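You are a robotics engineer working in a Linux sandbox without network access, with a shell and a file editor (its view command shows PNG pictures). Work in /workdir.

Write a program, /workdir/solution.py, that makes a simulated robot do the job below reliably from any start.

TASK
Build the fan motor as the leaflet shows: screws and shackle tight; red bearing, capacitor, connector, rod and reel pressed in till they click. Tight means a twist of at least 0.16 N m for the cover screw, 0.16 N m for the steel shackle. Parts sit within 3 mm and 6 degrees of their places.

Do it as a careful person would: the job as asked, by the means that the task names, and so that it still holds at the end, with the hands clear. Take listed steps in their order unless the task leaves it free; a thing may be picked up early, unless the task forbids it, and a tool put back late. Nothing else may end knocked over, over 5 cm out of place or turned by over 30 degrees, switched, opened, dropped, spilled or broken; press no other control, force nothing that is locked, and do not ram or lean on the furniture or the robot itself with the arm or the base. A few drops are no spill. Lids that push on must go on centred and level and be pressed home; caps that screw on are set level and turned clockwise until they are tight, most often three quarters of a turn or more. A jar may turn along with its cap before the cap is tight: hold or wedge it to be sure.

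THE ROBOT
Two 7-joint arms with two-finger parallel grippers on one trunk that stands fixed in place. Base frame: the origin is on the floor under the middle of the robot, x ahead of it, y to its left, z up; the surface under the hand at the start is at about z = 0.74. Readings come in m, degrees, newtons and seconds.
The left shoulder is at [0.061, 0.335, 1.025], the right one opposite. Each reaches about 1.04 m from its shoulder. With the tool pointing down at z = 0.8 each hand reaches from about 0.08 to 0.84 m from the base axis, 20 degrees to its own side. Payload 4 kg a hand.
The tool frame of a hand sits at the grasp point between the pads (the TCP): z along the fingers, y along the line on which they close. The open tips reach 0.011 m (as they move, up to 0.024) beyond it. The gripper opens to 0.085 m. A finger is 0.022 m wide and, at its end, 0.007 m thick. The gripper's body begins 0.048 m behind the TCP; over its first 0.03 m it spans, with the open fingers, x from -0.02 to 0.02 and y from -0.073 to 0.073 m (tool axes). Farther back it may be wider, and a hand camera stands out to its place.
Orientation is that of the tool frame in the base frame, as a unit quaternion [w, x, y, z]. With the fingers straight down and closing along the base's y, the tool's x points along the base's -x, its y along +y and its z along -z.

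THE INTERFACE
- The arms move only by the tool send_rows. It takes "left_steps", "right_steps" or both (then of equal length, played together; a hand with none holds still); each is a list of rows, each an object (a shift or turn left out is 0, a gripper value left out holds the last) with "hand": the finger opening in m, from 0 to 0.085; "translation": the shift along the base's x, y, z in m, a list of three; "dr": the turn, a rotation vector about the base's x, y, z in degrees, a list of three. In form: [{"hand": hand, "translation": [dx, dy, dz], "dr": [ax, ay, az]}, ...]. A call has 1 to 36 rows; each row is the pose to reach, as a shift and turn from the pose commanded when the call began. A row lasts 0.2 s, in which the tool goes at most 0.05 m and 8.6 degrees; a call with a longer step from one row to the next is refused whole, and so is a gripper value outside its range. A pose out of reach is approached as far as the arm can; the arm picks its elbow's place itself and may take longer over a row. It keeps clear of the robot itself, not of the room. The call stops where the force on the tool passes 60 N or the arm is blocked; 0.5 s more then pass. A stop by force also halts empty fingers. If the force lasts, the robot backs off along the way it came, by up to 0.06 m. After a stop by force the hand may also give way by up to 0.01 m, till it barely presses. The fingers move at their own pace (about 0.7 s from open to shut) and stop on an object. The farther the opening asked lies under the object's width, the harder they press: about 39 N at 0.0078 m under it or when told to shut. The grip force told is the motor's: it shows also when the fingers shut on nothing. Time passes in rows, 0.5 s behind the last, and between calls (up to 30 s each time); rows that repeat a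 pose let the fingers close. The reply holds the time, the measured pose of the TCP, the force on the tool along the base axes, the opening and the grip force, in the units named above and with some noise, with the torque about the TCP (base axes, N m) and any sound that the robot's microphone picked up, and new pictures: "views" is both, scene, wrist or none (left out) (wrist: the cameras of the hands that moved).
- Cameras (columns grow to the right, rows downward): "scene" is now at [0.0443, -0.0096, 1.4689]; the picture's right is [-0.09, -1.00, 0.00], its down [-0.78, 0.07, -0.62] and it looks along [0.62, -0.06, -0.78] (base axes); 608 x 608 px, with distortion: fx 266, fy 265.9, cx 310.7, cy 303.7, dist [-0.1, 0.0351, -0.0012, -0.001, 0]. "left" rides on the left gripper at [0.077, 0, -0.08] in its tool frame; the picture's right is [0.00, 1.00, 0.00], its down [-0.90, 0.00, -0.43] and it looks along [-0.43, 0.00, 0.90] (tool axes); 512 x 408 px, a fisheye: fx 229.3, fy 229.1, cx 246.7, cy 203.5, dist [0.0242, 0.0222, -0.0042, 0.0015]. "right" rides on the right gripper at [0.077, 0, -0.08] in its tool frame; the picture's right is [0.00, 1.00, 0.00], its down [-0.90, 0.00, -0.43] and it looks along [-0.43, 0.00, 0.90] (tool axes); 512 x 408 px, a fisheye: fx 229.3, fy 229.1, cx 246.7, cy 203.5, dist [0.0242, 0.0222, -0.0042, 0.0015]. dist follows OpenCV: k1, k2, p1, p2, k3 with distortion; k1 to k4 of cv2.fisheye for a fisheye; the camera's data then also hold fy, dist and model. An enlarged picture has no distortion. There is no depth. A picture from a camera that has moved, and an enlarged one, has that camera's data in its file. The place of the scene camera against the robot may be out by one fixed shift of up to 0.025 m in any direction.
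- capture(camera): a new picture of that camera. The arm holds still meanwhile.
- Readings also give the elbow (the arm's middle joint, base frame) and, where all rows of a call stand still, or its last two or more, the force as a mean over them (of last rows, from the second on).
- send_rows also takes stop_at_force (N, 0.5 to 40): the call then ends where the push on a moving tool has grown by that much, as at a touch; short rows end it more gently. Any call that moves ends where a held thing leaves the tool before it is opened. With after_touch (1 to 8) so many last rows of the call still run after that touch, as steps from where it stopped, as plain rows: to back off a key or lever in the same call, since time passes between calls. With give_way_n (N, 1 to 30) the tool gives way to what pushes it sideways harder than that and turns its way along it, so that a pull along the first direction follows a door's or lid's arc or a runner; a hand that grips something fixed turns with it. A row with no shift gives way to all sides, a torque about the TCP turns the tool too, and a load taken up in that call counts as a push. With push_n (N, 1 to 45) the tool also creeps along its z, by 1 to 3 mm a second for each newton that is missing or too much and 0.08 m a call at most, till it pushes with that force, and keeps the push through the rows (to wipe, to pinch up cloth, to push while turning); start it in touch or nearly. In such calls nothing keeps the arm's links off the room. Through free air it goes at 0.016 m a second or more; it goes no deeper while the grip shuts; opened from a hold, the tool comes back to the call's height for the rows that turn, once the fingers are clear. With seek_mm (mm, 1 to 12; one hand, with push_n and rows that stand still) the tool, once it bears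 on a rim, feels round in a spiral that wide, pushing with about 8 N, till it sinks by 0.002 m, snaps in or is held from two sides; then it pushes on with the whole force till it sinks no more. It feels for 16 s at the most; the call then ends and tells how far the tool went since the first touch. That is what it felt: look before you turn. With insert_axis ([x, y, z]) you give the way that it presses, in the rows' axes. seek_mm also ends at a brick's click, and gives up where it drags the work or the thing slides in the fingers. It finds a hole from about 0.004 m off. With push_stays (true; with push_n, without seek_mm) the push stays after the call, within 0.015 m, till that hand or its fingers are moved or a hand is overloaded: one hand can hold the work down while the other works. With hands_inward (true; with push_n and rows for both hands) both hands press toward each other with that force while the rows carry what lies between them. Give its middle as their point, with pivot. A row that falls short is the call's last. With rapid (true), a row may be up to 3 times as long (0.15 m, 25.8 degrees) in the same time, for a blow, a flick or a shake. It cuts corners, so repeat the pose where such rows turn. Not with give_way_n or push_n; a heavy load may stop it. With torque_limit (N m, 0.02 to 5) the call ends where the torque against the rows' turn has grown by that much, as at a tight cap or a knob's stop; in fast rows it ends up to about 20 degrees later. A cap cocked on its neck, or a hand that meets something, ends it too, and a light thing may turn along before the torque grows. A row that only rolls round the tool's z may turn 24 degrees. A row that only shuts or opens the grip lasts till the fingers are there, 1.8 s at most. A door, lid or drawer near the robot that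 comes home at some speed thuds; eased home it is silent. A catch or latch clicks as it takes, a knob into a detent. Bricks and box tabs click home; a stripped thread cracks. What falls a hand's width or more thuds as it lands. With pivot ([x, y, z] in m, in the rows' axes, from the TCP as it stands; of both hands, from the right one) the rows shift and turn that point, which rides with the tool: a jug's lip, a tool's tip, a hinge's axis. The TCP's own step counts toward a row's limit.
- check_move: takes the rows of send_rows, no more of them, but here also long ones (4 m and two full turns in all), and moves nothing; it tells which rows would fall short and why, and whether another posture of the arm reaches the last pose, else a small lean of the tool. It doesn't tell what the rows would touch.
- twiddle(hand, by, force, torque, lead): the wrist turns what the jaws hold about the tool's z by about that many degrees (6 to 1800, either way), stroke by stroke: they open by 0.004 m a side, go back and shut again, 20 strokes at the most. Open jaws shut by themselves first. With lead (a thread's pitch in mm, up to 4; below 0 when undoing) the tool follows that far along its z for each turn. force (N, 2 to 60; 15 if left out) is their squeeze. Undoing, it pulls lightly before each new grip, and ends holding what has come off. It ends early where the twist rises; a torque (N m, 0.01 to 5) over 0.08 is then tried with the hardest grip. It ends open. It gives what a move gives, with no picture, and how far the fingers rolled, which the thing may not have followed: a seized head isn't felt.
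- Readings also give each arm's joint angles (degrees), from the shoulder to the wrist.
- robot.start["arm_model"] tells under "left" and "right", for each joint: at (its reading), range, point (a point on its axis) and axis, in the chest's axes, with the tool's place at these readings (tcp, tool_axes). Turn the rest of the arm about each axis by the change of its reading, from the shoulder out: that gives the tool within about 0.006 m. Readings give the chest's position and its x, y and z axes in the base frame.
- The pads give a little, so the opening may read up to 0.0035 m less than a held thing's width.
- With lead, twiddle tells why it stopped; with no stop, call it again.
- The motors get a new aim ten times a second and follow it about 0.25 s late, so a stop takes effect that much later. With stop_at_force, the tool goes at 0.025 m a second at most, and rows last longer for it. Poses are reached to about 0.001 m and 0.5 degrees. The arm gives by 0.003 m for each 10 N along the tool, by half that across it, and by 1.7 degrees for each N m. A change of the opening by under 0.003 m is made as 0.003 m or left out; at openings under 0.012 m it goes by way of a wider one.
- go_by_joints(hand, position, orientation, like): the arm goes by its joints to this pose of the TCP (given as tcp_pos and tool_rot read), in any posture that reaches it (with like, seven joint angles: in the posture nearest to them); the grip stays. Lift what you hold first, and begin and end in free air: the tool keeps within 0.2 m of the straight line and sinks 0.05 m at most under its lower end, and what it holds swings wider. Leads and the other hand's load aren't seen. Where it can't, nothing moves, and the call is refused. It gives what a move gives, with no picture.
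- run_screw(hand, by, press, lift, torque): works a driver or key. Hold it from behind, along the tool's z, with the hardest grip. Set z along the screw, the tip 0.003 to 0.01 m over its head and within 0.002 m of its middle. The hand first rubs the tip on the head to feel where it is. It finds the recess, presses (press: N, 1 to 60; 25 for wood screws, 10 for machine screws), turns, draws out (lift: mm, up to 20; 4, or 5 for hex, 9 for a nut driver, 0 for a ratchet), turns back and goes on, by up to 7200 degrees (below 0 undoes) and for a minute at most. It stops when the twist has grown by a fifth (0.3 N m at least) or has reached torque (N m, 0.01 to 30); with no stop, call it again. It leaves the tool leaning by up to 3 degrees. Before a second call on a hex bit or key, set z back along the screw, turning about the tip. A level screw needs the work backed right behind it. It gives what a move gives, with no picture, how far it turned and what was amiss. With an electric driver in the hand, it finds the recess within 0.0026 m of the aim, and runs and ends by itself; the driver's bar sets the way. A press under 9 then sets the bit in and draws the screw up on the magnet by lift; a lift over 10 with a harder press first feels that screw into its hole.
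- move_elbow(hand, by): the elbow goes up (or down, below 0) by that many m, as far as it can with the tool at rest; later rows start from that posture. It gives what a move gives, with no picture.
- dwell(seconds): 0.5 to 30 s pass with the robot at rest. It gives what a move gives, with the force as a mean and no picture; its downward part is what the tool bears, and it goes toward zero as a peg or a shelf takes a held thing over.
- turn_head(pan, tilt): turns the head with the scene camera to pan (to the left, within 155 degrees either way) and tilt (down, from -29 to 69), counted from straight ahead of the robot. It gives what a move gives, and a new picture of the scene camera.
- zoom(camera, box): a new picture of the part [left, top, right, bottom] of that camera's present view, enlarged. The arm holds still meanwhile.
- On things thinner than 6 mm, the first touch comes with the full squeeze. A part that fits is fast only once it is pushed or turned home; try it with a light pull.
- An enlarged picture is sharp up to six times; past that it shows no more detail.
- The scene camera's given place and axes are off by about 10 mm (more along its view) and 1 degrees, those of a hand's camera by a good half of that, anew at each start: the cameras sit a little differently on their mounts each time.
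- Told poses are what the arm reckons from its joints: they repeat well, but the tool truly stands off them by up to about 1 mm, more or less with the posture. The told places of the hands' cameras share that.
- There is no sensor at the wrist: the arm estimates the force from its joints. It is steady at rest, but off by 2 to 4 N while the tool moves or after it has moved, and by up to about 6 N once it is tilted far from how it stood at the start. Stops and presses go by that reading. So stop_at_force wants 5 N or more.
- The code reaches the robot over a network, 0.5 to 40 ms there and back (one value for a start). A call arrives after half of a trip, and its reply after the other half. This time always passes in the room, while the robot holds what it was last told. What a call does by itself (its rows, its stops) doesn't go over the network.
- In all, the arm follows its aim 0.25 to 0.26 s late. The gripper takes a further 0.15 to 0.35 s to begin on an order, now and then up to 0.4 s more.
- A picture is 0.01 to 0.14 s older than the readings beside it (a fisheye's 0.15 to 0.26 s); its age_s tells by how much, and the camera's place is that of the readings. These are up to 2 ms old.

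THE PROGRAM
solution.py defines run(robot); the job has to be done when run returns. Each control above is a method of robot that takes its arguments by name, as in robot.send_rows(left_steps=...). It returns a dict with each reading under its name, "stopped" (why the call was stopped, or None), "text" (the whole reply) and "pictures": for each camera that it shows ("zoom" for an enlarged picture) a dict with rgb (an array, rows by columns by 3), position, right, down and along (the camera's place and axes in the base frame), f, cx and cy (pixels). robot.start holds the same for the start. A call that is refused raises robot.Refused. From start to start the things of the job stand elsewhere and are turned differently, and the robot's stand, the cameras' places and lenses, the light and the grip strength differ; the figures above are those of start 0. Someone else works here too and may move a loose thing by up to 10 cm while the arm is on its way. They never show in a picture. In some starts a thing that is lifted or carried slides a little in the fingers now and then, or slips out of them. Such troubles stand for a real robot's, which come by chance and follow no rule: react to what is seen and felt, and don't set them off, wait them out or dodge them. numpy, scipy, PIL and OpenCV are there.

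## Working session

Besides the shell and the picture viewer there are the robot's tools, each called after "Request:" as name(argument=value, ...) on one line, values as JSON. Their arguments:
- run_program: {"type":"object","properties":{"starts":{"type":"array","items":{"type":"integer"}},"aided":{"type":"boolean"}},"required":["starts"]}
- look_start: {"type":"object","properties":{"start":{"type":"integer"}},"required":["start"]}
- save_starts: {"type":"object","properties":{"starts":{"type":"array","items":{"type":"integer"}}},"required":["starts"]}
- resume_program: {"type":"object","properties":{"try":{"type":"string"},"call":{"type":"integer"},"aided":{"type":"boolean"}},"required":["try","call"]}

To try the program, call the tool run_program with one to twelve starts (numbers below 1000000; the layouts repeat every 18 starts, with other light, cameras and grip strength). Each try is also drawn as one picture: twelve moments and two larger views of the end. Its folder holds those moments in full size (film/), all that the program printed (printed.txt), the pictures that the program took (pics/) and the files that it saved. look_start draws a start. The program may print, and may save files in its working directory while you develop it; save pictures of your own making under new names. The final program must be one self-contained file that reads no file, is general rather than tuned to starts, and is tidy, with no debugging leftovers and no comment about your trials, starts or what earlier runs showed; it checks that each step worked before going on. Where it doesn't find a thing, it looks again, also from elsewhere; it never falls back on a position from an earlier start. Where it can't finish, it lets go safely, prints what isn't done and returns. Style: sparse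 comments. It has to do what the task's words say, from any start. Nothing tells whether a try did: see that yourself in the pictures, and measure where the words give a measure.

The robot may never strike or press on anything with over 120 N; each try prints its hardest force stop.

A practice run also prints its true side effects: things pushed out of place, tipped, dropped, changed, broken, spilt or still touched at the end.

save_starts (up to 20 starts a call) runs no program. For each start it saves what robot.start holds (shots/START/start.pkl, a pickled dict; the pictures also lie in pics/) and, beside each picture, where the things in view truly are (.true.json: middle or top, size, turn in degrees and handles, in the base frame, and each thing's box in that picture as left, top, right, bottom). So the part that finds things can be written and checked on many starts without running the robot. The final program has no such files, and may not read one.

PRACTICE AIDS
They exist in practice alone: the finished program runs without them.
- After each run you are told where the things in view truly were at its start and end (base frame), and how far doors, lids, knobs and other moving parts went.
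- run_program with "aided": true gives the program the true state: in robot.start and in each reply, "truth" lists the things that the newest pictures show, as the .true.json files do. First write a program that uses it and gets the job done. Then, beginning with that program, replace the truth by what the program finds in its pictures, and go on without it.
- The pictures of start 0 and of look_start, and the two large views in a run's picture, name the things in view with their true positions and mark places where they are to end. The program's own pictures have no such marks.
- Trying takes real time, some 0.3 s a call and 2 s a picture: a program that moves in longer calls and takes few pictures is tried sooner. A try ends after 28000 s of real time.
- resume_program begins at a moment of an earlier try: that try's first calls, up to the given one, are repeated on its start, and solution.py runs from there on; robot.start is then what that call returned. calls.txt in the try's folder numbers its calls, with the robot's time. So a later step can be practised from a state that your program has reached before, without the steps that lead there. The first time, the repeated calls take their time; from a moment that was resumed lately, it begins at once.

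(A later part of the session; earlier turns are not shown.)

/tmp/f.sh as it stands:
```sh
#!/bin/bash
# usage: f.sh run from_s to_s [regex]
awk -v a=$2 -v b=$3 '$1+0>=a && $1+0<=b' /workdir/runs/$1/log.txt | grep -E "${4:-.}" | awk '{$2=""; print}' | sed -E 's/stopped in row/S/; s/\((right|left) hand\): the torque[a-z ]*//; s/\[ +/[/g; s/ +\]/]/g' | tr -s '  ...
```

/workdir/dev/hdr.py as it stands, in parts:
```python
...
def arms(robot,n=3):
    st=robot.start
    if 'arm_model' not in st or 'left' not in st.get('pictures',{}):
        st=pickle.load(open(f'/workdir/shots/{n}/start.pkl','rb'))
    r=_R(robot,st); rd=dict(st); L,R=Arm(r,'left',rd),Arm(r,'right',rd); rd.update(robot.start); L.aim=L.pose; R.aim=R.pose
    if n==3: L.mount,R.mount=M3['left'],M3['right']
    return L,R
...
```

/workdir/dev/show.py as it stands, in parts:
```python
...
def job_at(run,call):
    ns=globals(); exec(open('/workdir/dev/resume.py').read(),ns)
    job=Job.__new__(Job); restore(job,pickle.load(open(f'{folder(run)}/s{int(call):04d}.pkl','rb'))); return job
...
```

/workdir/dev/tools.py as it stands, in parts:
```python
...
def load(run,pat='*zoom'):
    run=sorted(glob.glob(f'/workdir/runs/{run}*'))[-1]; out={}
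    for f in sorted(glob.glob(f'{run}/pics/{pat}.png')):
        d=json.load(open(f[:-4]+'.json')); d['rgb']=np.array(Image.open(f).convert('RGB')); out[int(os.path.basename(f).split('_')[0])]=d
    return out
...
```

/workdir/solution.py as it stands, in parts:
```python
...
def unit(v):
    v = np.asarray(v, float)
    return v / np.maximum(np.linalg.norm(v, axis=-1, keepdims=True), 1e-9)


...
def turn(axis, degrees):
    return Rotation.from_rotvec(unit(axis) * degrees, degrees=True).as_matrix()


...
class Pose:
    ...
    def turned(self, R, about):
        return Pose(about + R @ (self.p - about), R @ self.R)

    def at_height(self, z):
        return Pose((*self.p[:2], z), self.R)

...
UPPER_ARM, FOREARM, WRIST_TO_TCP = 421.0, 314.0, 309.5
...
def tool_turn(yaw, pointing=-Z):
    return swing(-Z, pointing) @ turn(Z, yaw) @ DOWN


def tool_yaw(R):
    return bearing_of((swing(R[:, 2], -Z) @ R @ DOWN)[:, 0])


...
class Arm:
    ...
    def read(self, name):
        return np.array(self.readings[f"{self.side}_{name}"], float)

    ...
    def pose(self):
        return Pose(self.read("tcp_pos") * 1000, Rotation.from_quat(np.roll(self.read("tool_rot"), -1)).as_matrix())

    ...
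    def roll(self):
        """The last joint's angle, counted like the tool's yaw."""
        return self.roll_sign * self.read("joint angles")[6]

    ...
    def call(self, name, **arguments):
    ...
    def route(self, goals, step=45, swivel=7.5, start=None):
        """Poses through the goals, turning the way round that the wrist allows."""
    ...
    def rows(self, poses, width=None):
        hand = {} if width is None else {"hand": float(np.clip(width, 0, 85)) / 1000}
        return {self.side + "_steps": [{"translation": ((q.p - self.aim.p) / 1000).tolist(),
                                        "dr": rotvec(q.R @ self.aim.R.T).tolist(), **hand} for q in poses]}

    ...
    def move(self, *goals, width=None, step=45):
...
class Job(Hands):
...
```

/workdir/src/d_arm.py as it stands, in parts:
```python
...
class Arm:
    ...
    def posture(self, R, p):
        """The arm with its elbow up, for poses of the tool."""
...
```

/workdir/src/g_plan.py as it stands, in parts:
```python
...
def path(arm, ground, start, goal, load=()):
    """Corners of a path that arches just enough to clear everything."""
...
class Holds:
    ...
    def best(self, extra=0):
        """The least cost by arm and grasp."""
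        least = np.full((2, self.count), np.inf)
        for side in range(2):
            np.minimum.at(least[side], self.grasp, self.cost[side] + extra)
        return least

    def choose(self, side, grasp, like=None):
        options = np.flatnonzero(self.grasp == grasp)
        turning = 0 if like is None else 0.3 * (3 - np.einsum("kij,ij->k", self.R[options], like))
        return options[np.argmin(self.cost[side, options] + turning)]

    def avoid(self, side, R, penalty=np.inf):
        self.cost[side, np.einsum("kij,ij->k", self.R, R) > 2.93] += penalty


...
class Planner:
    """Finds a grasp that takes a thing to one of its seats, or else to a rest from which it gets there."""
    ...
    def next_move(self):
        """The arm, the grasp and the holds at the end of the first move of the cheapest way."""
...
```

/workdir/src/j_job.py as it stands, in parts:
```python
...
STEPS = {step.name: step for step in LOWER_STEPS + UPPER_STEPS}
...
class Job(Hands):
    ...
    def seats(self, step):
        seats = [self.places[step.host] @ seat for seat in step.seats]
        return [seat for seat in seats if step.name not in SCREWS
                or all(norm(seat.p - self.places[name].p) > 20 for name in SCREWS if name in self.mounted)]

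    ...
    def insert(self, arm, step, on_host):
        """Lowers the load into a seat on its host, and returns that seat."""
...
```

```bash
cd /workdir; cat > /tmp/r1.py <<'E'
import sys; sys.path.insert(0,'/workdir/dev')
from show import *
for run,c in (('034_start54',581),('034_start54',615),('034_start54',652),('034_start56',737)):
    job=job_at(run,c); name='screw 3'; step=STEPS[name]
    P=Planner(job.arms,job.bench,name,job.seats(step),step.drop,(0,0))
    print(run,c,'seat',job.seats(step)[0].p,'screw',job.places[name].p)
    S=P.seats; b=S.best()
    for side in (0,1):
        print(' side',side,'finite grasps',np.isfinite(b[side]).sum(),'min',b[side].min())
    for k in range(3):
        mv=P.next_move()
        if mv is None: break
        side,index,end=mv; arm=job.arms[side]
        src=P.start.choose(side,index); sink=end.choose(side,index,P.start.R[src]); R,p=end.R[sink],end.p[sink]
        q=arm.posture(R,p)
        print('  move',side,end is S,'z',R[:,2].round(2),'x',R[:,0].round(2),'p',p.round(),'wrist',q.wrist.round(),'elbow',q.elbow.round(),'d%.0f b%.0f r%.0f'%q[2:5],'cost %.1f'%end.cost[side,sink])
        end.avoid(side,R)
E
OMP_NUM_THREADS=1 python3 /tmp/r1.py; python3 - <<'E'
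import pickle,numpy as np
d=pickle.load(open('/workdir/shots/0/start.pkl','rb'))
np.set_printoptions(precision=3,suppress=True)
for s in ('left','right'):
  m=d['arm_model'][s]
  for k,v in m.items(): print(s,k,np.array(v).tolist())
E
```

```text
034_start54 581 seat [349.21 -91.18 778.97] screw [ 466.29 -349.78  755.45]
 side 0 finite grasps 189 min 0.26613018042088343
 side 1 finite grasps 189 min 0.21227332901137694
  move 0 True z [ 0.42  0.01 -0.91] x [-0.91 -0.01 -0.42] p [333. -91. 809.] wrist [ 202.  -93. 1090.] elbow [ 146.   78. 1347.] d455 b35 r-71 cost 1.4
  move 1 False z [ 0. -0. -1.] x [-0.53  0.85 -0.  ] p [458. 134. 779.] wrist [ 457.  135. 1089.] elbow [ 285.  -67. 1256.] d620 b58 r72 cost 0.2
  move 1 False z [-0.04  0.07 -1.  ] x [ 0.52 -0.85 -0.08] p [459. 133. 778.] wrist [ 472.  111. 1087.] elbow [ 294.  -80. 1262.] d612 b55 r-102 cost 0.5
034_start54 615 seat [349.21 -91.18 778.97] screw [450.86 145.32 755.45]
 side 0 finite grasps 189 min 0.26613018042088343
 side 1 finite grasps 189 min 0.21227332901137694
  move 1 True z [ 0.42  0.01 -0.91] x [-0.91 -0.01 -0.42] p [333. -91. 809.] wrist [ 202.  -93. 1090.] elbow [ 161. -161. 1394.] d289 b21 r36 cost 3.7
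  move 1 False z [-0.  0. -1.] x [ 0.03 -1.   -0.  ] p [ 466. -337.  779.] wrist [ 466. -338. 1089.] elbow [ 310. -337. 1361.] d414 b30 r-87 cost 0.2
  move 0 False z [ 0.  0. -1.] x [0.47 0.88 0.  ] p [557. -20. 777.] wrist [ 556.  -21. 1087.] elbow [ 344.  131. 1262.] d612 b56 r98 cost 0.4
034_start54 652 seat [349.21 -91.18 778.97] screw [550.36 -31.61 755.45]
 side 0 finite grasps 189 min 0.26613018042088343
 side 1 finite grasps 189 min 0.21227332901137694
  move 0 True z [ 0.42  0.01 -0.91] x [-0.91 -0.01 -0.42] p [333. -91. 809.] wrist [ 202.  -93. 1090.] elbow [ 146.   78. 1347.] d455 b35 r-71 cost 1.4
  move 0 False z [ 0. -0. -1.] x [ 0.53 -0.85  0.  ] p [458. 134. 777.] wrist [ 457.  135. 1087.] elbow [ 302.  214. 1349.] d447 b33 r-32 cost 0.0
  move 1 False z [ 0. -0. -1.] x [ 0.53 -0.85  0.  ] p [458. 134. 777.] wrist [ 457.  135. 1087.] elbow [ 285.  -66. 1255.] d620 b58 r-108 cost 0.6
034_start56 737 seat [348.22  59.24 778.38] screw [550.36 117.39 754.85]
 side 0 finite grasps 189 min 0.21402394106363337
 side 1 finite grasps 189 min 0.2461008572203729
  move 0 True z [ 0.42  0.01 -0.91] x [-0.91 -0.01 -0.42] p [332.  59. 809.] wrist [ 201.   57. 1089.] elbow [ 158.  144. 1388.] d317 b23 r-45 cost 2.6
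  move 0 False z [ 0. -0. -1.] x [ 0.53 -0.85  0.  ] p [457. 283. 778.] wrist [ 456.  284. 1088.] elbow [ 309.  303. 1365.] d402 b28 r-51 cost 0.1
  move 0 False z [ 0. -0. -1.] x [ 0.53 -0.85  0.  ] p [466. -86. 777.] wrist [ 465.  -85. 1086.] elbow [ 294.   93. 1280.] d584 b52 r-12 cost 0.0
left at [6.26, 30.22, -27.68, 72.32, 13.74, 80.63, 147.04]
left range [[-175.0, 175.0], [-126.0, 126.0], [-175.0, 175.0], [2.0, 145.0], [-175.0, 175.0], [-117.0, 117.0], [-175.0, 175.0]]
left point [[0.06, 0.33, -0.1284], [0.0606, 0.3353, 0.0], [0.1665, 0.3301, 0.1818], [0.2686, 0.3133, 0.3651], [0.4382, 0.1962, 0.3327], [0.5258, 0.1393, 0.3155], [0.5258, 0.1392, 0.1481]]
left axis [[0.0, 0.0, -1.0], [0.109, 0.994, 0.0], [0.5003, -0.0549, 0.8641], [0.4955, 0.8366, -0.2338], [0.8284, -0.5361, -0.1623], [0.5433, 0.8395, 0.0006], [0.0007, 0.0002, -1.0]]
left slides [False, False, False, False, False, False, False]
left tcp [0.5259, 0.1392, 0.006]
left tool_axes [[-1.0, -0.0009, -0.0007], [-0.0009, 1.0, 0.0002], [0.0007, 0.0002, -1.0]]
right at [29.93, 24.34, 55.87, 87.78, -20.36, 78.64, -152.4]
right range [[-175.0, 175.0], [-126.0, 126.0], [-175.0, 175.0], [2.0, 145.0], [-175.0, 175.0], [-117.0, 117.0], [-175.0, 175.0]]
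right point [[0.06, -0.33, -0.1284], [0.0627, -0.3347, 0.0], [0.141, -0.2969, 0.1917], [0.2185, -0.2482, 0.3812], [0.4021, -0.3373, 0.3382], [0.4942, -0.3853, 0.3175], [0.4945, -0.3852, 0.15]]
right axis [[0.0, 0.0, 1.0], [-0.4989, 0.8667, 0.0], [-0.3572, -0.2056, -0.9111], [0.3737, 0.8625, -0.3412], [-0.8692, 0.4541, 0.1957], [0.463, 0.8864, 0.0], [-0.0011, 0.0006, 1.0]]
right slides [False, False, False, False, False, False, False]
right tcp [0.4947, -0.3853, 0.008]
right tool_axes [[-1.0, -0.0004, -0.0011], [-0.0004, 1.0, -0.0006], [0.0011, -0.0006, -1.0]]
```

```bash
cd /workdir; cat dev/build.py; cat > dev/x_probe.py <<'E'
import re
def run(robot):
    job=Job(robot); L,Rr=job.arms
    for arm in job.arms: arm.move(arm.pose.at_height(1080),arm.park)
    arm=Rr
    arm.move(Pose((420,-200,1000),tool_turn(180)))
    for zw in (1090,1010):
      for lean in (0,25,45):
        if zw<1050 and lean==0: continue
        for yaw in (0,180,270):
            out=[]
            for yw in (150,50,-50,-150,-250,-350):
                R=tool_turn(yaw,turn(Y,-lean)@-Z)
                xs=list(range(330,100,-15)); P=[Pose(np.array((x,yw,zw))+WRIST_TO_TCP*R[:,2],R) for x in xs]
                lead=arm.route([Pose(P[0].p+(80,0,0),R),P[0]],400,50)[:-1]
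                try: t=robot.check_move(**arm.rows(lead+P))['text']
                except robot.Refused as e: out.append('ref'); continue
                m=re.search(r'\(row (\d+): ([^;]*)',t)
                if not m: out.append('ok'); continue
                i=int(m.group(1))-1-len(lead); why=m.group(2)
                out.append(('%d'%xs[i] if i>=0 else 'lead')+':'+('body' if 'body' in why else why[6:10].replace(' ','').strip('at')))
            print(zw,lean,yaw,*out)
    def go(p,R,like):
        try:
            arm.call('go_by_joints',hand=arm.side,position=(np.array(p)/1000).tolist(),orientation=np.roll(Rotation.from_matrix(R).as_quat(),1).tolist(),**({'like':like} if like else {})); arm.aim=arm.pose
            print('  went',arm.read('joint angles').round(),arm.pose.p.round()); return True
        except Trouble as t: print('  ',str(t)[:230]); return False
    model=robot.start['arm_model']['right']; q=[63,-18,37,114,-172,-62,-137]; T=Pose(np.array(model['tcp'])*1000,np.array(model['tool_axes']).T)
    for k in range(6,-1,-1): T=T.turned(turn(np.array(model['axis'][k]),q[k]-model['at'][k]),np.array(model['point'][k])*1000)
    T=T+np.array(robot.start['chest position'])*1000; print('T',T.p,T.R[:,2])
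    arm.move(Pose((450,-300,1100),tool_turn(180)))
    for pos,R in (((400,-250,1100),tool_turn(194)),((450,-400,1150),tool_turn(180)),((550,-335,1100),tool_turn(180,unit((1,0,-1)))),(T.p,T.R),((600,-335,1150),tool_turn(180,X)),((400,-250,1100),tool_turn(90)),((400,-250,1100),tool_turn(270)),((400,-250,1100),tool_turn(0))):
        if arm.read('joint angles')[5]>0:
            print('flip')
            if not go(T.p,T.R,q):
                arm.move(Pose((520,-335,1150),tool_turn(180,unit((1,0,-1)))))
                if not go(T.p,T.R,q): break
        print('try',pos,tool_yaw(R),R[:,2].round(1)); go(pos,R,[0,0,0,100,0,80,0])
E
python3 dev/build.py dev dev/x_probe.py; tail -5 solution.py
```

```text
import glob,sys,re,base64,zlib
mode=sys.argv[1] if len(sys.argv)>1 else 'dev'
parts=[open(f).read() for f in sorted(glob.glob('/workdir/src/*.py'))]
s='\n\n'.join(parts); extras=sys.argv[2:]
if mode=='final':
    s=''.join(l for l in s.splitlines(True) if not l.rstrip().endswith('#dev'))
else:
    s+='\n\n'+open('/workdir/dev/devlog.py').read()
    if mode=='resume':
        s+='\n_SAVED=%r\n'%base64.b64encode(zlib.compress(open(f'/workdir/runs/{extras[0]}/s{int(extras[1]):04d}.pkl','rb').read()))+open('/workdir/dev/resume.py').read(); extras=extras[2:]
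    for extra in extras: s+='\n\n'+open(extra).read()
open('/workdir/solution.py','w').write(s); compile(s,'solution.py','exec'); print(len(s.splitlines()),'lines')
2473 lines
            print('flip')
            if not go(T.p,T.R,q):
                arm.move(Pose((520,-335,1150),tool_turn(180,unit((1,0,-1)))))
                if not go(T.p,T.R,q): break
        print('try',pos,tool_yaw(R),R[:,2].round(1)); go(pos,R,[0,0,0,100,0,80,0])
```

Request:
run_program(starts=[54], aided=true)

```text
start 54: the program ran to its end; ended at 192 s after 114 calls; force stops 0; side effects: none; picture: runs/035_start54/film.png
truly, at the start (base frame, m): rotor ring middle [0.413, 0.305, 0.758], turned 176.0 degrees; copper stator middle [0.554, 0.09, 0.802], turned -90.0 degrees; brass spacer middle [0.501, -0.206, 0.756], turned -141.0 degrees; blue bearing middle [0.6, -0.09, 0.757], turned 28.0 degrees; top motor cover middle [0.522, -0.365, 0.769], turned -90.0 degrees; white bracket middle [0.384, 0.06, 0.763], turned -90.0 degrees; brown canopy middle [0.6, 0.229, 0.791], turned 13.0 degrees; red bearing middle [0.584, -0.025, 0.757], turned -90.0 degrees; cover screw middle [0.416, -0.443, 0.755], turned -64.0 degrees; cover screw middle [0.416, -0.5, 0.743], turned 8.0 degrees; yellow capacitor middle [0.55, -0.121, 0.76], turned 25.0 degrees; green connector middle [0.325, -0.217, 0.758], turned 89.0 degrees; short down rod middle [0.584, -0.215, 0.821], turned -90.0 degrees; steel shackle middle [0.47, -0.511, 0.755], turned 175.0 degrees; rubber reel middle [0.394, -0.39, 0.769], turned -90.0 degrees; cross screwdriver middle [0.337, -0.365, 0.767], turned -90.0 degrees
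truly, at the end (base frame, m): rotor ring middle [0.413, 0.305, 0.758], turned 176.0 degrees; copper stator middle [0.554, 0.09, 0.802], turned -90.0 degrees; brass spacer middle [0.501, -0.206, 0.756], turned -141.0 degrees; blue bearing middle [0.6, -0.09, 0.757], turned 28.0 degrees; top motor cover middle [0.522, -0.365, 0.769], turned -90.0 degrees; white bracket middle [0.384, 0.06, 0.763], turned -90.0 degrees; brown canopy middle [0.6, 0.229, 0.791], turned 13.0 degrees; red bearing middle [0.584, -0.025, 0.757], turned -90.0 degrees; cover screw middle [0.416, -0.443, 0.755], turned -64.0 degrees; cover screw middle [0.416, -0.5, 0.743], turned 8.0 degrees; yellow capacitor middle [0.55, -0.121, 0.76], turned 25.0 degrees; green connector middle [0.325, -0.217, 0.758], turned 89.0 degrees; short down rod middle [0.584, -0.215, 0.821], turned -90.0 degrees; steel shackle middle [0.47, -0.511, 0.755], turned 175.0 degrees; rubber reel middle [0.394, -0.39, 0.769], turned -90.0 degrees; cross screwdriver middle [0.337, -0.365, 0.767], turned -90.0 degrees
1090 0 0 330:7 225:body 240:body 195:4,7 270:4 285:4,7
1090 0 180 ok ok ok 180:4 270:4 285:4
1090 0 270 ok ok ok 180:4 270:4 285:4
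1090 25 0 330:7 225:7 225:body 195:4 270:4 270:4
1090 25 180 ok ok ok 180:4 255:4 285:4
1090 25 270 ok ok ok 180:4 255:4 270:4
1090 45 0 330:4 ok ok 180:4 255:4 270:4
1090 45 180 ok ok ok 180:4 255:4 285:4
1090 45 270 ok ok ok 180:4 255:4 270:4
1010 25 0 330:7 240:body ok 210:4 270:4 285:4
1010 25 180 ok ok ok 195:4 270:4 285:4
1010 25 270 105:body 105:body 105:body 195:4 270:4 285:4
1010 45 0 330:4 ok ok 195:4,6 270:4 285:4,5
1010 45 180 ok ok ok 195:4,6 270:4 285:4
1010 45 270 ok ok ok 195:4,6 270:4 285:4
T [ 356.9 -229.  1083.6] [ 0.3  0.2 -0.9]
flip
  went [  60.  -17.   35.  114. -173.  -62. -136.] [ 357. -229. 1084.]
try (400, -250, 1100) -166.00000000000003 [ 0.  0. -1.]
  went [13.  5. -0. 91.  0. 84.  1.] [ 400. -250. 1100.]
flip
  went [  60.  -17.   35.  114. -173.  -62. -135.] [ 357. -229. 1083.]
try (450, -400, 1150) 180.0 [ 0.  0. -1.]
  went [10. 11. 26. 76. -5. 94. 16.] [ 450. -400. 1150.]
flip
  went [  62.  -18.   36.  114. -172.  -62. -137.] [ 357. -229. 1084.]
try (550, -335, 1100) 180.0 [ 0.7  0.  -0.7]
  went [  0.  -2.   2. 116.  -2.  21.   3.] [ 550. -335. 1100.]
flip
  went [  59.  -17.   34.  114. -174.  -62. -135.] [ 357. -228. 1084.]
try [ 356.9 -229.  1083.6] -108.7840014207211 [ 0.3  0.2 -0.9]
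  went [ 52. -16.  30. 114.   3.  62.  49.] [ 357. -229. 1084.]
flip
  went [  60.  -17.   35.  114. -174.  -62. -135.] [ 357. -229. 1084.]
try (600, -335, 1150) 180.0 [ 1.  0. -0.]
  went [-26.  16. -29. 141.  -2. -65.   8.] [ 600. -335. 1150.]
try (400, -250, 1100) 89.99999999999999 [ 0.  0. -1.]
  went [ 71.   7.  66.  93.  -6.  84. -94.] [ 400. -250. 1100.]
flip
  went [  62.  -18.   36.  114. -173.  -62. -136.] [ 357. -229. 1084.]
try (400, -250, 1100) -90.00000000000001 [ 0.  0. -1.]
  went [-37.  12. -61.  90.  10.  85.  66.] [ 400. -250. 1100.]
flip
  went [  60.  -17.   36.  114. -173.  -62. -135.] [ 356. -229. 1084.]
try (400, -250, 1100) 0.0 [ 0.  0. -1.]
  went [ -43.   38. -104.   90.   38.   99.  122.] [ 400. -250. 1100.]
```

```bash
cd /workdir; W=170 /tmp/f.sh 034_start70 190 420 "plan|grip|TROUBLE|STOP|heard|held|gauge" | head -36
```

```text
195s k28 heard: snap
211s k32 plan ring left True 12.70 [0. 67.6 27.8] [-0. 0. -1.] [0. -0. -1.] [582.3 -40. 775.3]
226s k33 grip ring 14.40 12.70 [554.3 327.3 781.3] [-0. 0. -1.] [553.8 259.3 760.6] t0 err [-0.2 -0.7 1.6] T t0 y-90.0 z752
226s k33 held [0.1 68.3 20.7] [0.1 68.3 20.7] 1.38 0.71
229s k34 STOP S 4 (left hand): the held thing left the tool; the commanded pose is now the measured one
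229s k34 TROUBLE fitting the ring the left arm stopped: S 4 (left hand): the held thing left the tool; the commanded pose is now the measured one
242s k40 plan ring left True 12.70 [0. 67.6 27.8] [-0. 0. -1.] [0. -0. -1.] [582.3 -40. 775.3]
257s k41 grip ring 14.40 12.70 [547.5 296.1 781.7] [0. 0. -1.] [549.3 228.1 760.4] t0 err [0.3 -0.9 1.4] T t0 y-89.0 z752
257s k41 held [0.2 68.2 21.3] [0.2 68.2 21.] 1.36 0.73
259s k42 STOP S 4 (left hand): the held thing left the tool; the commanded pose is now the measured one
259s k42 TROUBLE fitting the ring the left arm stopped: S 4 (left hand): the held thing left the tool; the commanded pose is now the measured one
272s k48 plan ring left True 12.70 [0. 67.6 27.8] [0. 0. -1.] [0. -0. -1.] [582.3 -40. 775.3]
283s k49 grip ring 13.50 12.70 [542.6 285.4 782.6] [0. -0. -1.] [549.2 218.3 761.7] t2 err [-0.8 -0.7 2.7] T t0 y-91.0 z752
283s k49 held [0.1 67. 21.1] [0. 67.3 22.5] 0.83 0.67
285s k50 STOP S 6 (left hand): the held thing left the tool; the commanded pose is now the measured one
285s k50 TROUBLE fitting the ring the left arm stopped: S 6 (left hand): the held thing left the tool; the commanded pose is now the measured one
302s k56 plan ring left True 12.70 [0. 67.6 27.8] [-0. 0. -1.] [0. -0. -1.] [582.3 -40. 775.3]
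315s k57 grip ring 14.10 12.70 [523.9 286.6 781.8] [-0. 0. -1.] [540.9 221. 759.7] t1 err [-1.1 -2. 0.7] T t0 y-88.0 z752
315s k57 held [-0.2 67.2 20.3] [-0.2 67.3 20.9] 0.49 0.77
318s k58 STOP S 6 (left hand): the held thing left the tool; the commanded pose is now the measured one
318s k58 TROUBLE fitting the ring the left arm stopped: S 6 (left hand): the held thing left the tool; the commanded pose is now the measured one
330s k64 plan ring left True 12.70 [0. 67.6 27.8] [0. 0. -1.] [0. -0. -1.] [582.3 -40. 775.3]
341s k65 grip ring 14.10 12.70 [544. 288.8 781.3] [-0. -0. -1.] [543.4 221.3 760.3] t0 err [-0.6 -0.7 1.3] T t0 y-86.0 z752
341s k65 held [-0.7 67.1 21.4] [-0.7 67.5 22.5] 0.53 0.75
344s k66 STOP S 5 (left hand): the held thing left the tool; the commanded pose is now the measured one
344s k66 TROUBLE fitting the ring the left arm stopped: S 5 (left hand): the held thing left the tool; the commanded pose is now the measured one
356s k72 plan ring left True 12.70 [0. 67.6 27.8] [-0. 0. -1.] [0. -0. -1.] [582.3 -40. 775.3]
371s k73 grip ring 14.40 12.70 [544.7 287.8 781.] [0. -0. -1.] [545.3 220.4 760.4] t0 err [-0.7 -0.6 1.4] T t0 y-89.0 z752
371s k73 held [0.1 67. 20.7] [0.1 67.1 21.1] 0.68 0.73
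374s k74 STOP S 5 (left hand): the held thing left the tool; the commanded pose is now the measured one
374s k74 TROUBLE fitting the ring the left arm stopped: S 5 (left hand): the held thing left the tool; the commanded pose is now the measured one
386s k80 plan ring left True 12.70 [0. 67.6 27.8] [-0. -0.1 -1.] [0. -0. -1.] [582.3 -40. 775.3]
400s k81 grip ring 13.50 12.70 [471.9 180.5 792.7] [-0. -0.1 -1.] [538.7 188.1 769.6] t7 err [-0.3 0.1 1.6] T t7 y-88.0 z751
400s k81 held [-0.3 -67. 21.1] [-0.1 -67. 21.] 7.78 0.54
402s k82 STOP S 4 (left hand): the held thing left the tool; the commanded pose is now the measured one
402s k82 TROUBLE fitting the ring the left arm stopped: S 4 (left hand): the held thing left the tool; the commanded pose is now the measured one
```

```bash
cd /workdir; W=175 /tmp/f.sh 034_start71 255 620 "plan|grip|TROUBLE|STOP|heard|gauge|lowered|settled|seek|in hand|misfit|host|study" | head -70
```

```text
256s k36 study ring True [484.9 -90.8 781.2] t1 err [0.9 0.2 0.2] T t0 y-117.0 z774
256s k38 misfit ring 0.43 [-1.3 0.6 -0.7] 0.72 0.12 True
262s k38 study stator True [604.2 90.3 802.9] t1 err [0.2 0.3 0.9] T t0 y-90.0 z754
262s k40 misfit stator 54.14 [117.5 181.7 -2.6] 0.68 -0.04 True
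262s k40 plan stator left True 14.80 [0. 0. 89.8] [-0. 0. -1.] [0. 0. -1.] [486.2 -91.4 758.3]
278s k41 grip stator 14.50 14.80 [605.2 90.3 845.8] [-0. 0. -1.] [604.6 90.7 802.9] t1 err [0.6 0.7 0.9] T t0 y-90.0 z754
283s k43 gauge 0.94 [0.1 0.5 0.4] [-1. 0. 0.7] 0.72 14.50
283s k44 in hand [448.3 -52.6 854.] t1 err [1.3 0.4 1.] T t1 y-90.0 z804
292s k44 settled [-0.8 -0.1 18.9] [0.4 -0.2 -0.2] [483.8 -90.7 824.4] t0 err [0.8 0.3 1.4] T t1 y-90.0 z775
293s k44 lowered 7 [-0.5 0.3 11.1] 11.50 13.00 [2.8 1.1 -10.5]
297s k44 settled [-0.2 -0.1 11.7] [-0.1 0.2 0.2] [484.1 -91.1 817.1] t0 err [1.1 0.9 1.1] T t0 y-89.0 z768
299s k44 lowered 7 [0.7 -0.2 0.2] -3 1.80 [1.2 0.5 -9.6]
309s k44 study stator True [485.4 -91.5 813.3] t0 err [1.4 -0.5 8.3] T t0 y-89.0 z757
309s k46 misfit stator 3.12 [0.9 -0.6 7.8] 0.00 1.09 True
309s k46 plan stator left True 14.80 [0. 0. 89.8] [-0. 0. -1.] [0. 0. -1.] [484.5 -90.9 758.3]
327s k47 grip stator 14.50 14.80 [485.6 -92.6 856.2] [-0. 0. -1.] [485.9 -93. 813.3] t0 err [1.9 -2. 8.3] T t0 y-89.0 z757
330s k49 gauge 2.51 [-4.2 0.6 6.] [0. -1.7 0.5] 0.69 14.50
330s k50 in hand [443.9 -50.6 848.3] t2 err [0.9 0.4 3.3] T t2 y-90.0 z795
339s k50 settled [-0.6 -0.5 19.4] [0. 0.1 -0.3] [483.3 -91.7 824.8] t0 err [0.3 0.3 2.8] T t1 y-90.0 z773
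340s k50 lowered 7 [-0.9 -0.3 11.6] 11.50 13.00 [-0.4 0.5 -8.4]
347s k50 settled [0.1 0. 11.5] [0. -0.3 -0.1] [484.3 -91.2 816.9] t0 err [0.3 -0.2 2.9] T t1 y-90.0 z765
348s k50 lowered 7 [0.8 -0.2 2.5] -3 1.80 [1.2 -0.1 -7.6]
349s k50 lowered 11 [1.2 -0.4 2.4] -3 1.80 [0.6 0.7 2.8]
366s k50 seek t: 366.0 None
366s k50 lowered 0 [2.4 -2.8 3.5] -3 1.80 [0.5 2.4 -6.6]
367s k50 lowered 11 [2.3 -3.6 3.8] -3 1.80 [0.2 1.9 -8.4]
384s k50 seek t: 384.2 None
384s k50 lowered 0 [0.5 -2.3 4.3] -3 1.80 [2.7 0.9 -4.8]
386s k50 lowered 11 [0.1 -1.9 4.2] -3 1.80 [1.4 1.1 -7.9]
389s k51 gauge 1.06 [-0.8 -0.1 2.1] [0. -0.7 -0.3] 0.67 14.50
389s k52 in hand [446.1 -53.5 851.4] t1 err [1.1 -0.5 3.4] T t1 y-89.0 z799
398s k52 settled [-0.2 0.6 18.9] [0. -0.1 -0.] [484.2 -90.8 824.3] t0 err [1.2 0.2 3.3] T t1 y-90.0 z773
399s k52 lowered 7 [0.1 0.3 11.9] 11.50 13.00 [0.5 2.3 -10.6]
401s k52 settled [0.2 0. 11.4] [0.2 0. 0.1] [484.4 -91.2 816.8] t0 err [0.4 -0.2 2.8] T t1 y-90.0 z765
402s k52 lowered 7 [0.6 -0.3 2.3] -3 1.80 [-0.2 1.1 -9.6]
404s k52 lowered 11 [0.7 -0.1 2.2] -3 1.80 [-0.1 1.7 -7.2]
421s k52 seek t: 420.6 None
421s k52 lowered 0 [2.4 -2.6 3.5] -3 1.80 [1. 1.9 -2.4]
422s k52 lowered 11 [2.5 -3. 3.5] -3 1.80 [-0.1 2.9 5.8]
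438s k52 seek t: 438.4 None
438s k52 lowered 0 [0.9 -1.9 4.3] -3 1.80 [4.3 0.5 -2.6]
440s k52 lowered 11 [1.5 -2.6 4.2] -3 1.80 [2.6 2. 7.7]
444s k53 gauge 1.19 [-0.6 0. 2.2] [-0.1 -0.6 0.3] 0.67 14.50
444s k54 in hand [445.9 -52.9 852.2] t1 err [0.9 0.1 3.2] T t1 y-90.0 z800
453s k54 settled [0. -0.1 18.8] [0. 0.1 -0.1] [484.6 -91.7 824.3] t0 err [0.6 0.3 3.3] T t1 y-90.0 z773
454s k54 lowered 7 [0.1 -0.3 11.4] 11.50 13.00 [0.3 0.2 -11.3]
460s k54 settled [0.5 0.4 11.8] [-0.2 0.1 0.1] [485.1 -91.4 817.3] t0 err [1.1 -0.4 3.3] T t0 y-90.0 z767
462s k54 lowered 7 [0.9 0.2 2.1] -3 1.80 [2.3 1. -7.7]
463s k54 lowered 11 [1.2 -0.1 2.1] -3 1.80 [1.5 2.3 2.7]
479s k54 seek t: 479.4 None
479s k54 lowered 0 [2.6 -2.3 3.2] -3 1.80 [0.9 2.3 -2.2]
480s k54 lowered 11 [2.2 -3.4 3.1] -3 1.80 [1. 4.1 5.8]
497s k54 seek t: 497.2 None
497s k54 lowered 0 [0.7 -2. 3.5] -3 1.80 [1.5 1.6 -3.9]
498s k54 lowered 11 [1. -2.6 3.8] -3 1.80 [0.2 1.9 -6.9]
500s k54 TROUBLE fitting the stator the stator does not go into its place
504s k54 gauge 0.81 [-0.5 0.2 1.6] [0.1 -0.2 -0.3] 0.78 14.50
504s k55 in hand [514.2 216.5 823.8] t0 err [1.2 0.5 2.8] T t1 y-90.0 z772
516s k55 study stator True [514.8 216.2 800.1] t0 err [0.8 -0.8 1.1] T t0 y-90.0 z752
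516s k57 misfit stator 77.33 [30.1 307.8 -5.4] 0.01 134.28 True
516s k57 plan stator left True 14.80 [0. 0. 89.8] [-0. -0. -1.] [0. 0. -1.] [484.7 -91.6 758.3]
532s k58 grip stator 14.50 14.80 [515.1 216.7 842.9] [0. -0. -1.] [514.9 217.3 800.1] t0 err [0.9 1.3 1.1] T t0 y-90.0 z752
537s k60 gauge 1.15 [0.8 0.3 0.2] [-0.8 0.8 0.8] 0.72 14.50
537s k61 in hand [432.8 -78.6 854.] t1 err [0.8 0.4 1.] T t1 y-89.0 z805
546s k61 settled [-0.1 0.3 19.4] [-0.2 0. -0.1] [485.3 -92.2 824.9] t0 err [0.3 0.8 0.9] T t0 y-89.0 z776
547s k61 lowered 7 [0.1 0.6 11.8] 11.50 13.00 [0.4 -1.4 -11.4]
554s k61 settled [-0.3 0.1 10.8] [-0. 0.3 -0.1] [484.8 -92.3 816.3] t0 err [0.8 0.7 0.3] T t1 y-89.0 z767
555s k61 lowered 7 [0.2 0.2 0.2] -3 1.80 [1.3 1.8 -8.]
564s k61 study stator True [484.9 -91.9 805.3] t0 err [0.9 0.1 0.3] T t0 y-89.0 z757
564s k63 misfit stator 0.15 [-0.2 0.5 -0.2] 0.30 1.01 True
```

```bash
cd /workdir; W=175 /tmp/f.sh 034_start71 305 310 | head -5;  W=190 /tmp/f.sh 034_start71 660 900 "plan|grip|TROUBLE|STOP|heard|lowered|seek|misfit|study|recheck|unflip|likeness|touch" | head -40
```

```text
309s k44 likeness 0.71 0.66
309s k44 study stator True [485.4 -91.5 813.3] t0 err [1.4 -0.5 8.3] T t0 y-89.0 z757
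309s k46 misfit stator 3.12 [0.9 -0.6 7.8] 0.00 1.09 True
309s k46 plan stator left True 14.80 [0. 0. 89.8] [-0. 0. -1.] [0. 0. -1.] [484.5 -90.9 758.3]
660s k81 likeness 1.04 0
660s k81 study cover True [572.5 -365.2 770.3] t0 err [0.5 -0.2 1.3] T t0 y-90.0 z752
660s k83 misfit cover 76.17 [94.5 -273.6 -28.9] 0.00 -0.06 True
660s k83 plan cover right True 48.20 [0. 0. 46.7] [0. -0. -1.] [0. 0. -1.] [485.3 -91.7 781.8]
665s k83 recheck cover 1.02 [-0.2 0. 0.]
677s k84 grip cover 0.00 48.20 [580. -365. 799.4] [0. 0. -1.] [583.2 -371.5 770.3] t0 err [-22.8 -15.5 1.3] T t0 y-88.0 z752
677s k84 TROUBLE fitting the cover the fingers did not close on the cover
678s k84 STOP S 2 (right hand): the held thing left the tool; the commanded pose is now the measured one
684s k84 likeness 0.45 0
684s k84 study cover True [604.5 -361.9 770.3] t0 err [-1.5 -5.9 1.3] T t0 y-88.0 z752
684s k86 misfit cover 75.80 [116.7 -263.4 -29.] 0.00 110.51 True
684s k86 plan cover right True 48.20 [0. 0. 46.7] [0. 0. -1.] [0. 0. -1.] [485.3 -91.7 781.8]
687s k86 recheck cover 0.47 [1.1 -3.5 0.]
699s k87 grip cover 46.50 48.20 [603.5 -358.6 800.3] [0. 0. -1.] [605.4 -365.5 770.3] t0 err [0.4 -5.5 1.3] T t0 y-88.0 z752
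708s k90 heard: pop
709s k90 STOP S 3 (right hand): the force on the tool passed its limit at 72 N (the readings are from after the stop); the commanded pose is now the measured one
709s k90 TROUBLE fitting the cover the right arm stopped: S 3 (right hand): the force on the tool passed its limit at 72 N (the readings are from after the stop); the commanded pose is now t
710s k90 heard: snap
725s k91 likeness 1.04 0
725s k91 study cover True [569.8 -355.7 770.4] t0 err [0.8 -0.7 1.4] T t0 y-69.0 z752
725s k93 misfit cover 72.84 [91.5 -261.2 -28.9] 0.00 20.79 True
725s k93 plan cover right True 48.20 [0. 0. 46.7] [-0. -0. -1.] [0. 0. -1.] [485.2 -91.9 781.8]
729s k93 recheck cover 1.01 [0.4 0.3 0.]
741s k94 grip cover 47.90 48.20 [577.3 -353.1 800.2] [0. 0. -1.] [582.6 -357.4 770.4] t0 err [13.6 -2.4 0.4] T t0 y-69.0 z752
756s k97 lowered 7 [0.2 0.3 3.7] 4 5.50 [-2.5 -1.9 -2.2]
759s k97 lowered 7 [0.5 0. 0.1] -3 1.80 [-2.4 -2.1 -1.7]
766s k97 likeness 0.89 0.98
766s k97 study cover True [477.9 -91.8 799.4] t0 err [0.9 0.2 1.4] T t0 y-90.0 z781
766s k99 misfit cover 0.22 [0. -0.1 0.1] 0.33 -0.12 True
775s k99 likeness 0.71 0
775s k99 study screw 1 True [444.7 -335.4 760.8] t0 err [0.7 -0.4 0.8] T t0 y-90.0 z752
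775s k101 misfit screw 1 63.00 [-82.9 -169.9 -26.] 0.00 5.63 True
775s k101 plan screw 1 right True 9.00 [-7. 0. 33.5] [-0. -0. -1.] [0. 0. -1.] [527.8 -18.3 778.8]
780s k101 recheck screw 1 0.66 [0. -0. 0.]
789s k102 grip screw 1 8.90 9.00 [452.4 -334.9 786.8] [0. 0. -1.] [444.8 -335.4 760.8] t0 err [0.8 -0.4 0.8] T t1 y-90.0 z752
819s k107 likeness 0.74 0.68
819s k107 study screw 1 True [527.7 -17.6 786.8] t0 err [0.7 0.4 0.8] T t0 y-35.0 z778
819s k109 misfit screw 1 0.21 [-0.1 0.6 0.] 0.00 1.11 True
826s k109 likeness 0.71 0
826s k109 study screw 2 True [444.7 -300.2 760.9] t0 err [0.7 -0.2 0.9] T t0 y-90.0 z752
```

```bash
cd /workdir; W=170 /tmp/f.sh 034_start70 420 620 "plan ring|grip ring|TROUBLE|held|gauge|in hand" | cut -c1-150| head -20; grep -h -A9 "grip ring" runs/03[2-4]*/log.txt | grep -E "gauge" | awk '{$1=$2=$3="";print}' | tr -s ' ' | sed -E 's/\[ +/[/g' | head -34 | paste - - ; sed -n 1,116p src/b_parts.py | grep -n -i -E "ring|base|finger_tip|def " 
```

```text
424s k85 grip ring 14.40 12.70 [483.7 135.3 792.6] [-0. -0.1 -1.] [543.1 164.8 767.3] t5 err [-0.9 0.8 -2.7] T t9 y-81.0 z749
424s k85 held [-1.1 -67.7 20.9] [-1.1 -67.7 21.3] 6.12 0.52
428s k87 gauge 2.12 [0.7 0.4 -2.7] [-1.9 1.7 0.5] 0.66 14.40
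428s k88 in hand [566. 24.9 810.2] t3 err [-1. 0.9 -0.8] T t3 y-94.0 z798
428s k88 TROUBLE fitting the ring the fingers are in the way of the ring
433s k88 gauge 1.82 [0.6 0.9 -1.7] [-0.3 -1.1 0.7] 0.79 14.40
433s k89 in hand [576.9 244.4 789.3] t3 err [-1.1 0.4 1.3] T t3 y-94.0 z776
444s k91 plan ring left True 12.70 [0. 67.6 27.8] [0. -0. -1.] [0. -0. -1.] [582.8 -39.4 775.4]
460s k92 grip ring 14.40 12.70 [579.6 311.1 781.6] [-0. 0. -1.] [579.6 243. 760.3] t0 err [-0.4 -1. 1.3] T t0 y-93.0 z752
460s k92 held [0.3 68.4 21.3] [0.3 68.2 20.9] 1.50 0.72
463s k93 STOP S 3 (left hand): the held thing left the tool; the commanded pose is now the measured one
463s k93 TROUBLE fitting the ring the left arm stopped: S 3 (left hand): the held thing left the tool; the commanded pose is now the measured one
476s k99 plan ring left True 12.70 [0. 67.6 27.8] [-0. -0. -1.] [0. -0. -1.] [582.8 -39.4 775.4]
491s k100 grip ring 14.40 12.70 [579.2 303. 782.] [0. -0. -1.] [580.1 235.1 760.6] t0 err [-0.9 -0.9 1.6] T t0 y-91.0 z752
491s k100 held [0.3 68.3 21.7] [0.3 68.3 21.7] 1.31 0.71
494s k101 STOP S 3 (left hand): the held thing left the tool; the commanded pose is now the measured one
494s k101 TROUBLE fitting the ring the left arm stopped: S 3 (left hand): the held thing left the tool; the commanded pose is now the measured one
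506s k107 plan ring left True 12.70 [0. 67.6 27.8] [-0. 0. -1.] [0. -0. -1.] [582.8 -39.4 775.4]
522s k108 grip ring 14.40 12.70 [583.2 295.9 780.8] [-0. -0. -1.] [583.4 228.5 760.4] t0 err [-0.6 -0.5 1.4] T t0 y-89.0 z752
522s k108 held [0.1 67.2 20.5] [0. 67.3 20.8] 1.08 0.75
 gauge 2.96 [0.3 0.1 3.2] [0.2 0.6 -0.3] 0.64 14.50	 gauge 3.47 [-0.2 0.3 3.2] [1.7 -0. 0.1] 0.65 14.30
 gauge 3.22 [0.3 0.4 3.5] [0.9 -0.5 -0.1] 0.88 13.30	 gauge 3.70 [0.2 -0.5 2.7] [1.9 0.3 -0.2] 0.78 14.30
 gauge 4.08 [0.1 -0. 3.2] [-3. -0.1 0. ] 0.66 14.30	 gauge 12.31 [0. -0.1 11.4] [7.2 1.1 0.1] 0.77 13.60
 gauge 3.13 [-0.4 -0.6 2.5] [1.6 -0.1 0.3] 0.83 14.00	 gauge 3.84 [-0.9 0.2 3.6] [-2.3 -0.3 -0.7] 0.89 13.70
 gauge 2.98 [0.1 0.2 2.2] [-1.9 0.7 0.1] 0.84 14.30	 gauge 3.14 [-0.5 -0.2 2.5] [1.8 0.1 0.3] 0.86 13.20
 gauge 1.71 [0.1 0.1 1.3] [-1.2 0.2 0.1] 0.76 14.40	 gauge 4.16 [0.2 -0.1 3.8] [1.9 1.2 -0.1] 0.77 13.30
 gauge 2.19 [0.2 -0.7 1.2] [1.2 -0.8 -0.3] 0.84 14.40	 gauge 5.97 [0.1 -0.6 5.4] [3.1 1.8 -0.1] 0.67 14.40
 gauge 5.48 [0.3 -0.1 4.8] [-3. -0.2 0.3] 0.86 14.30	 gauge 2.89 [0.6 -0. 1.8] [-2.6 0.6 0.5] 0.94 14.40
 gauge 6.48 [-0.3 -0.3 5.8] [-5.1 -1.7 -0.1] 0.81 13.60	 gauge 0.89 [0. 0.1 -0. ] [-0.8 0.9 -0.1] 0.88 14.40
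 gauge 2.95 [-0.5 -0.1 3.1] [0.7 0.9 0.5] 0.77 14.30	 gauge 6.77 [0.2 1.1 5.4] [-4.6 0.7 0.2] 0.73 14.40
 gauge 2.57 [-0.6 -0.1 2.7] [0.6 -0.3 0.4] 0.82 13.70	 gauge 4.10 [0.1 -0.3 3.9] [0.6 0.7 0.1] 0.89 13.30
 gauge 3.33 [0.1 -0.2 2.3] [2.6 0.2 -0.1] 0.75 14.10	 gauge 4.82 [0. -0.4 4. ] [3.1 -1.2 -0. ] 0.64 14.50
 gauge 5.07 [-2.8 -0.4 4.8] [-2.4 -2.2 -2.1] 0.72 14.00	 gauge 5.28 [-0.3 -0.2 4.4] [-4.8 -1.7 -0.1] 0.83 14.30
 gauge 1.56 [-0. -0.1 0.9] [-1.7 0.2 0. ] 0.80 14.50	 gauge 12.60 [-0.7 1. 9.9] [-7.2 0.1 -0.7] 0.90 14.80
 gauge 2.12 [0.7 0.4 -2.7] [-1.9 1.7 0.5] 0.66 14.40	 gauge 1.82 [0.6 0.9 -1.7] [-0.3 -1.1 0.7] 0.79 14.40
 gauge 7.54 [-0.4 -1. 6.8] [3.2 1. 0.5] 0.66 14.40	 gauge 4.50 [0.3 0. 3.5] [-3.4 0.7 0.2] 0.88 14.50
9:def ears(z0, z1, hole):
15:def circle_of(count, radius, phase=0.0):
19:def race(outer, seal, bore, height):
25:def pocket(y, half_x, half_y, z0, z1):
31:def fork(x0, x1):
40:    "base": Shape(3, lathe([(0, 0), (52, 0), (79.2, 18.3), (79.2, 29), (75.7, 29), (74.5, 27.7), (74.5, 21.4),
43:    "red bearing": race(16, (13, 9.2), 6.2, 10),
44:    "ring": Shape(3, lathe([(74, 0), (74, 11.5), (74, 14), (61.3, 14), (61.3, 11.5), (61.3, 0)], 48)),
48:    "blue bearing": race(17.5, (14.5, 10.8), 7.75, 11),
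84:BASE_ON_BOARD = Pose((-35, 0, 0))
87:def finger_tip(width):
92:def hand_boxes(width, play=0):
94:    gap, wide, tip = width / 2, width / 2 + play, finger_tip(width)
103:def hand_triangles(width):
108:def hand_points(width, play, thorough=True):
```

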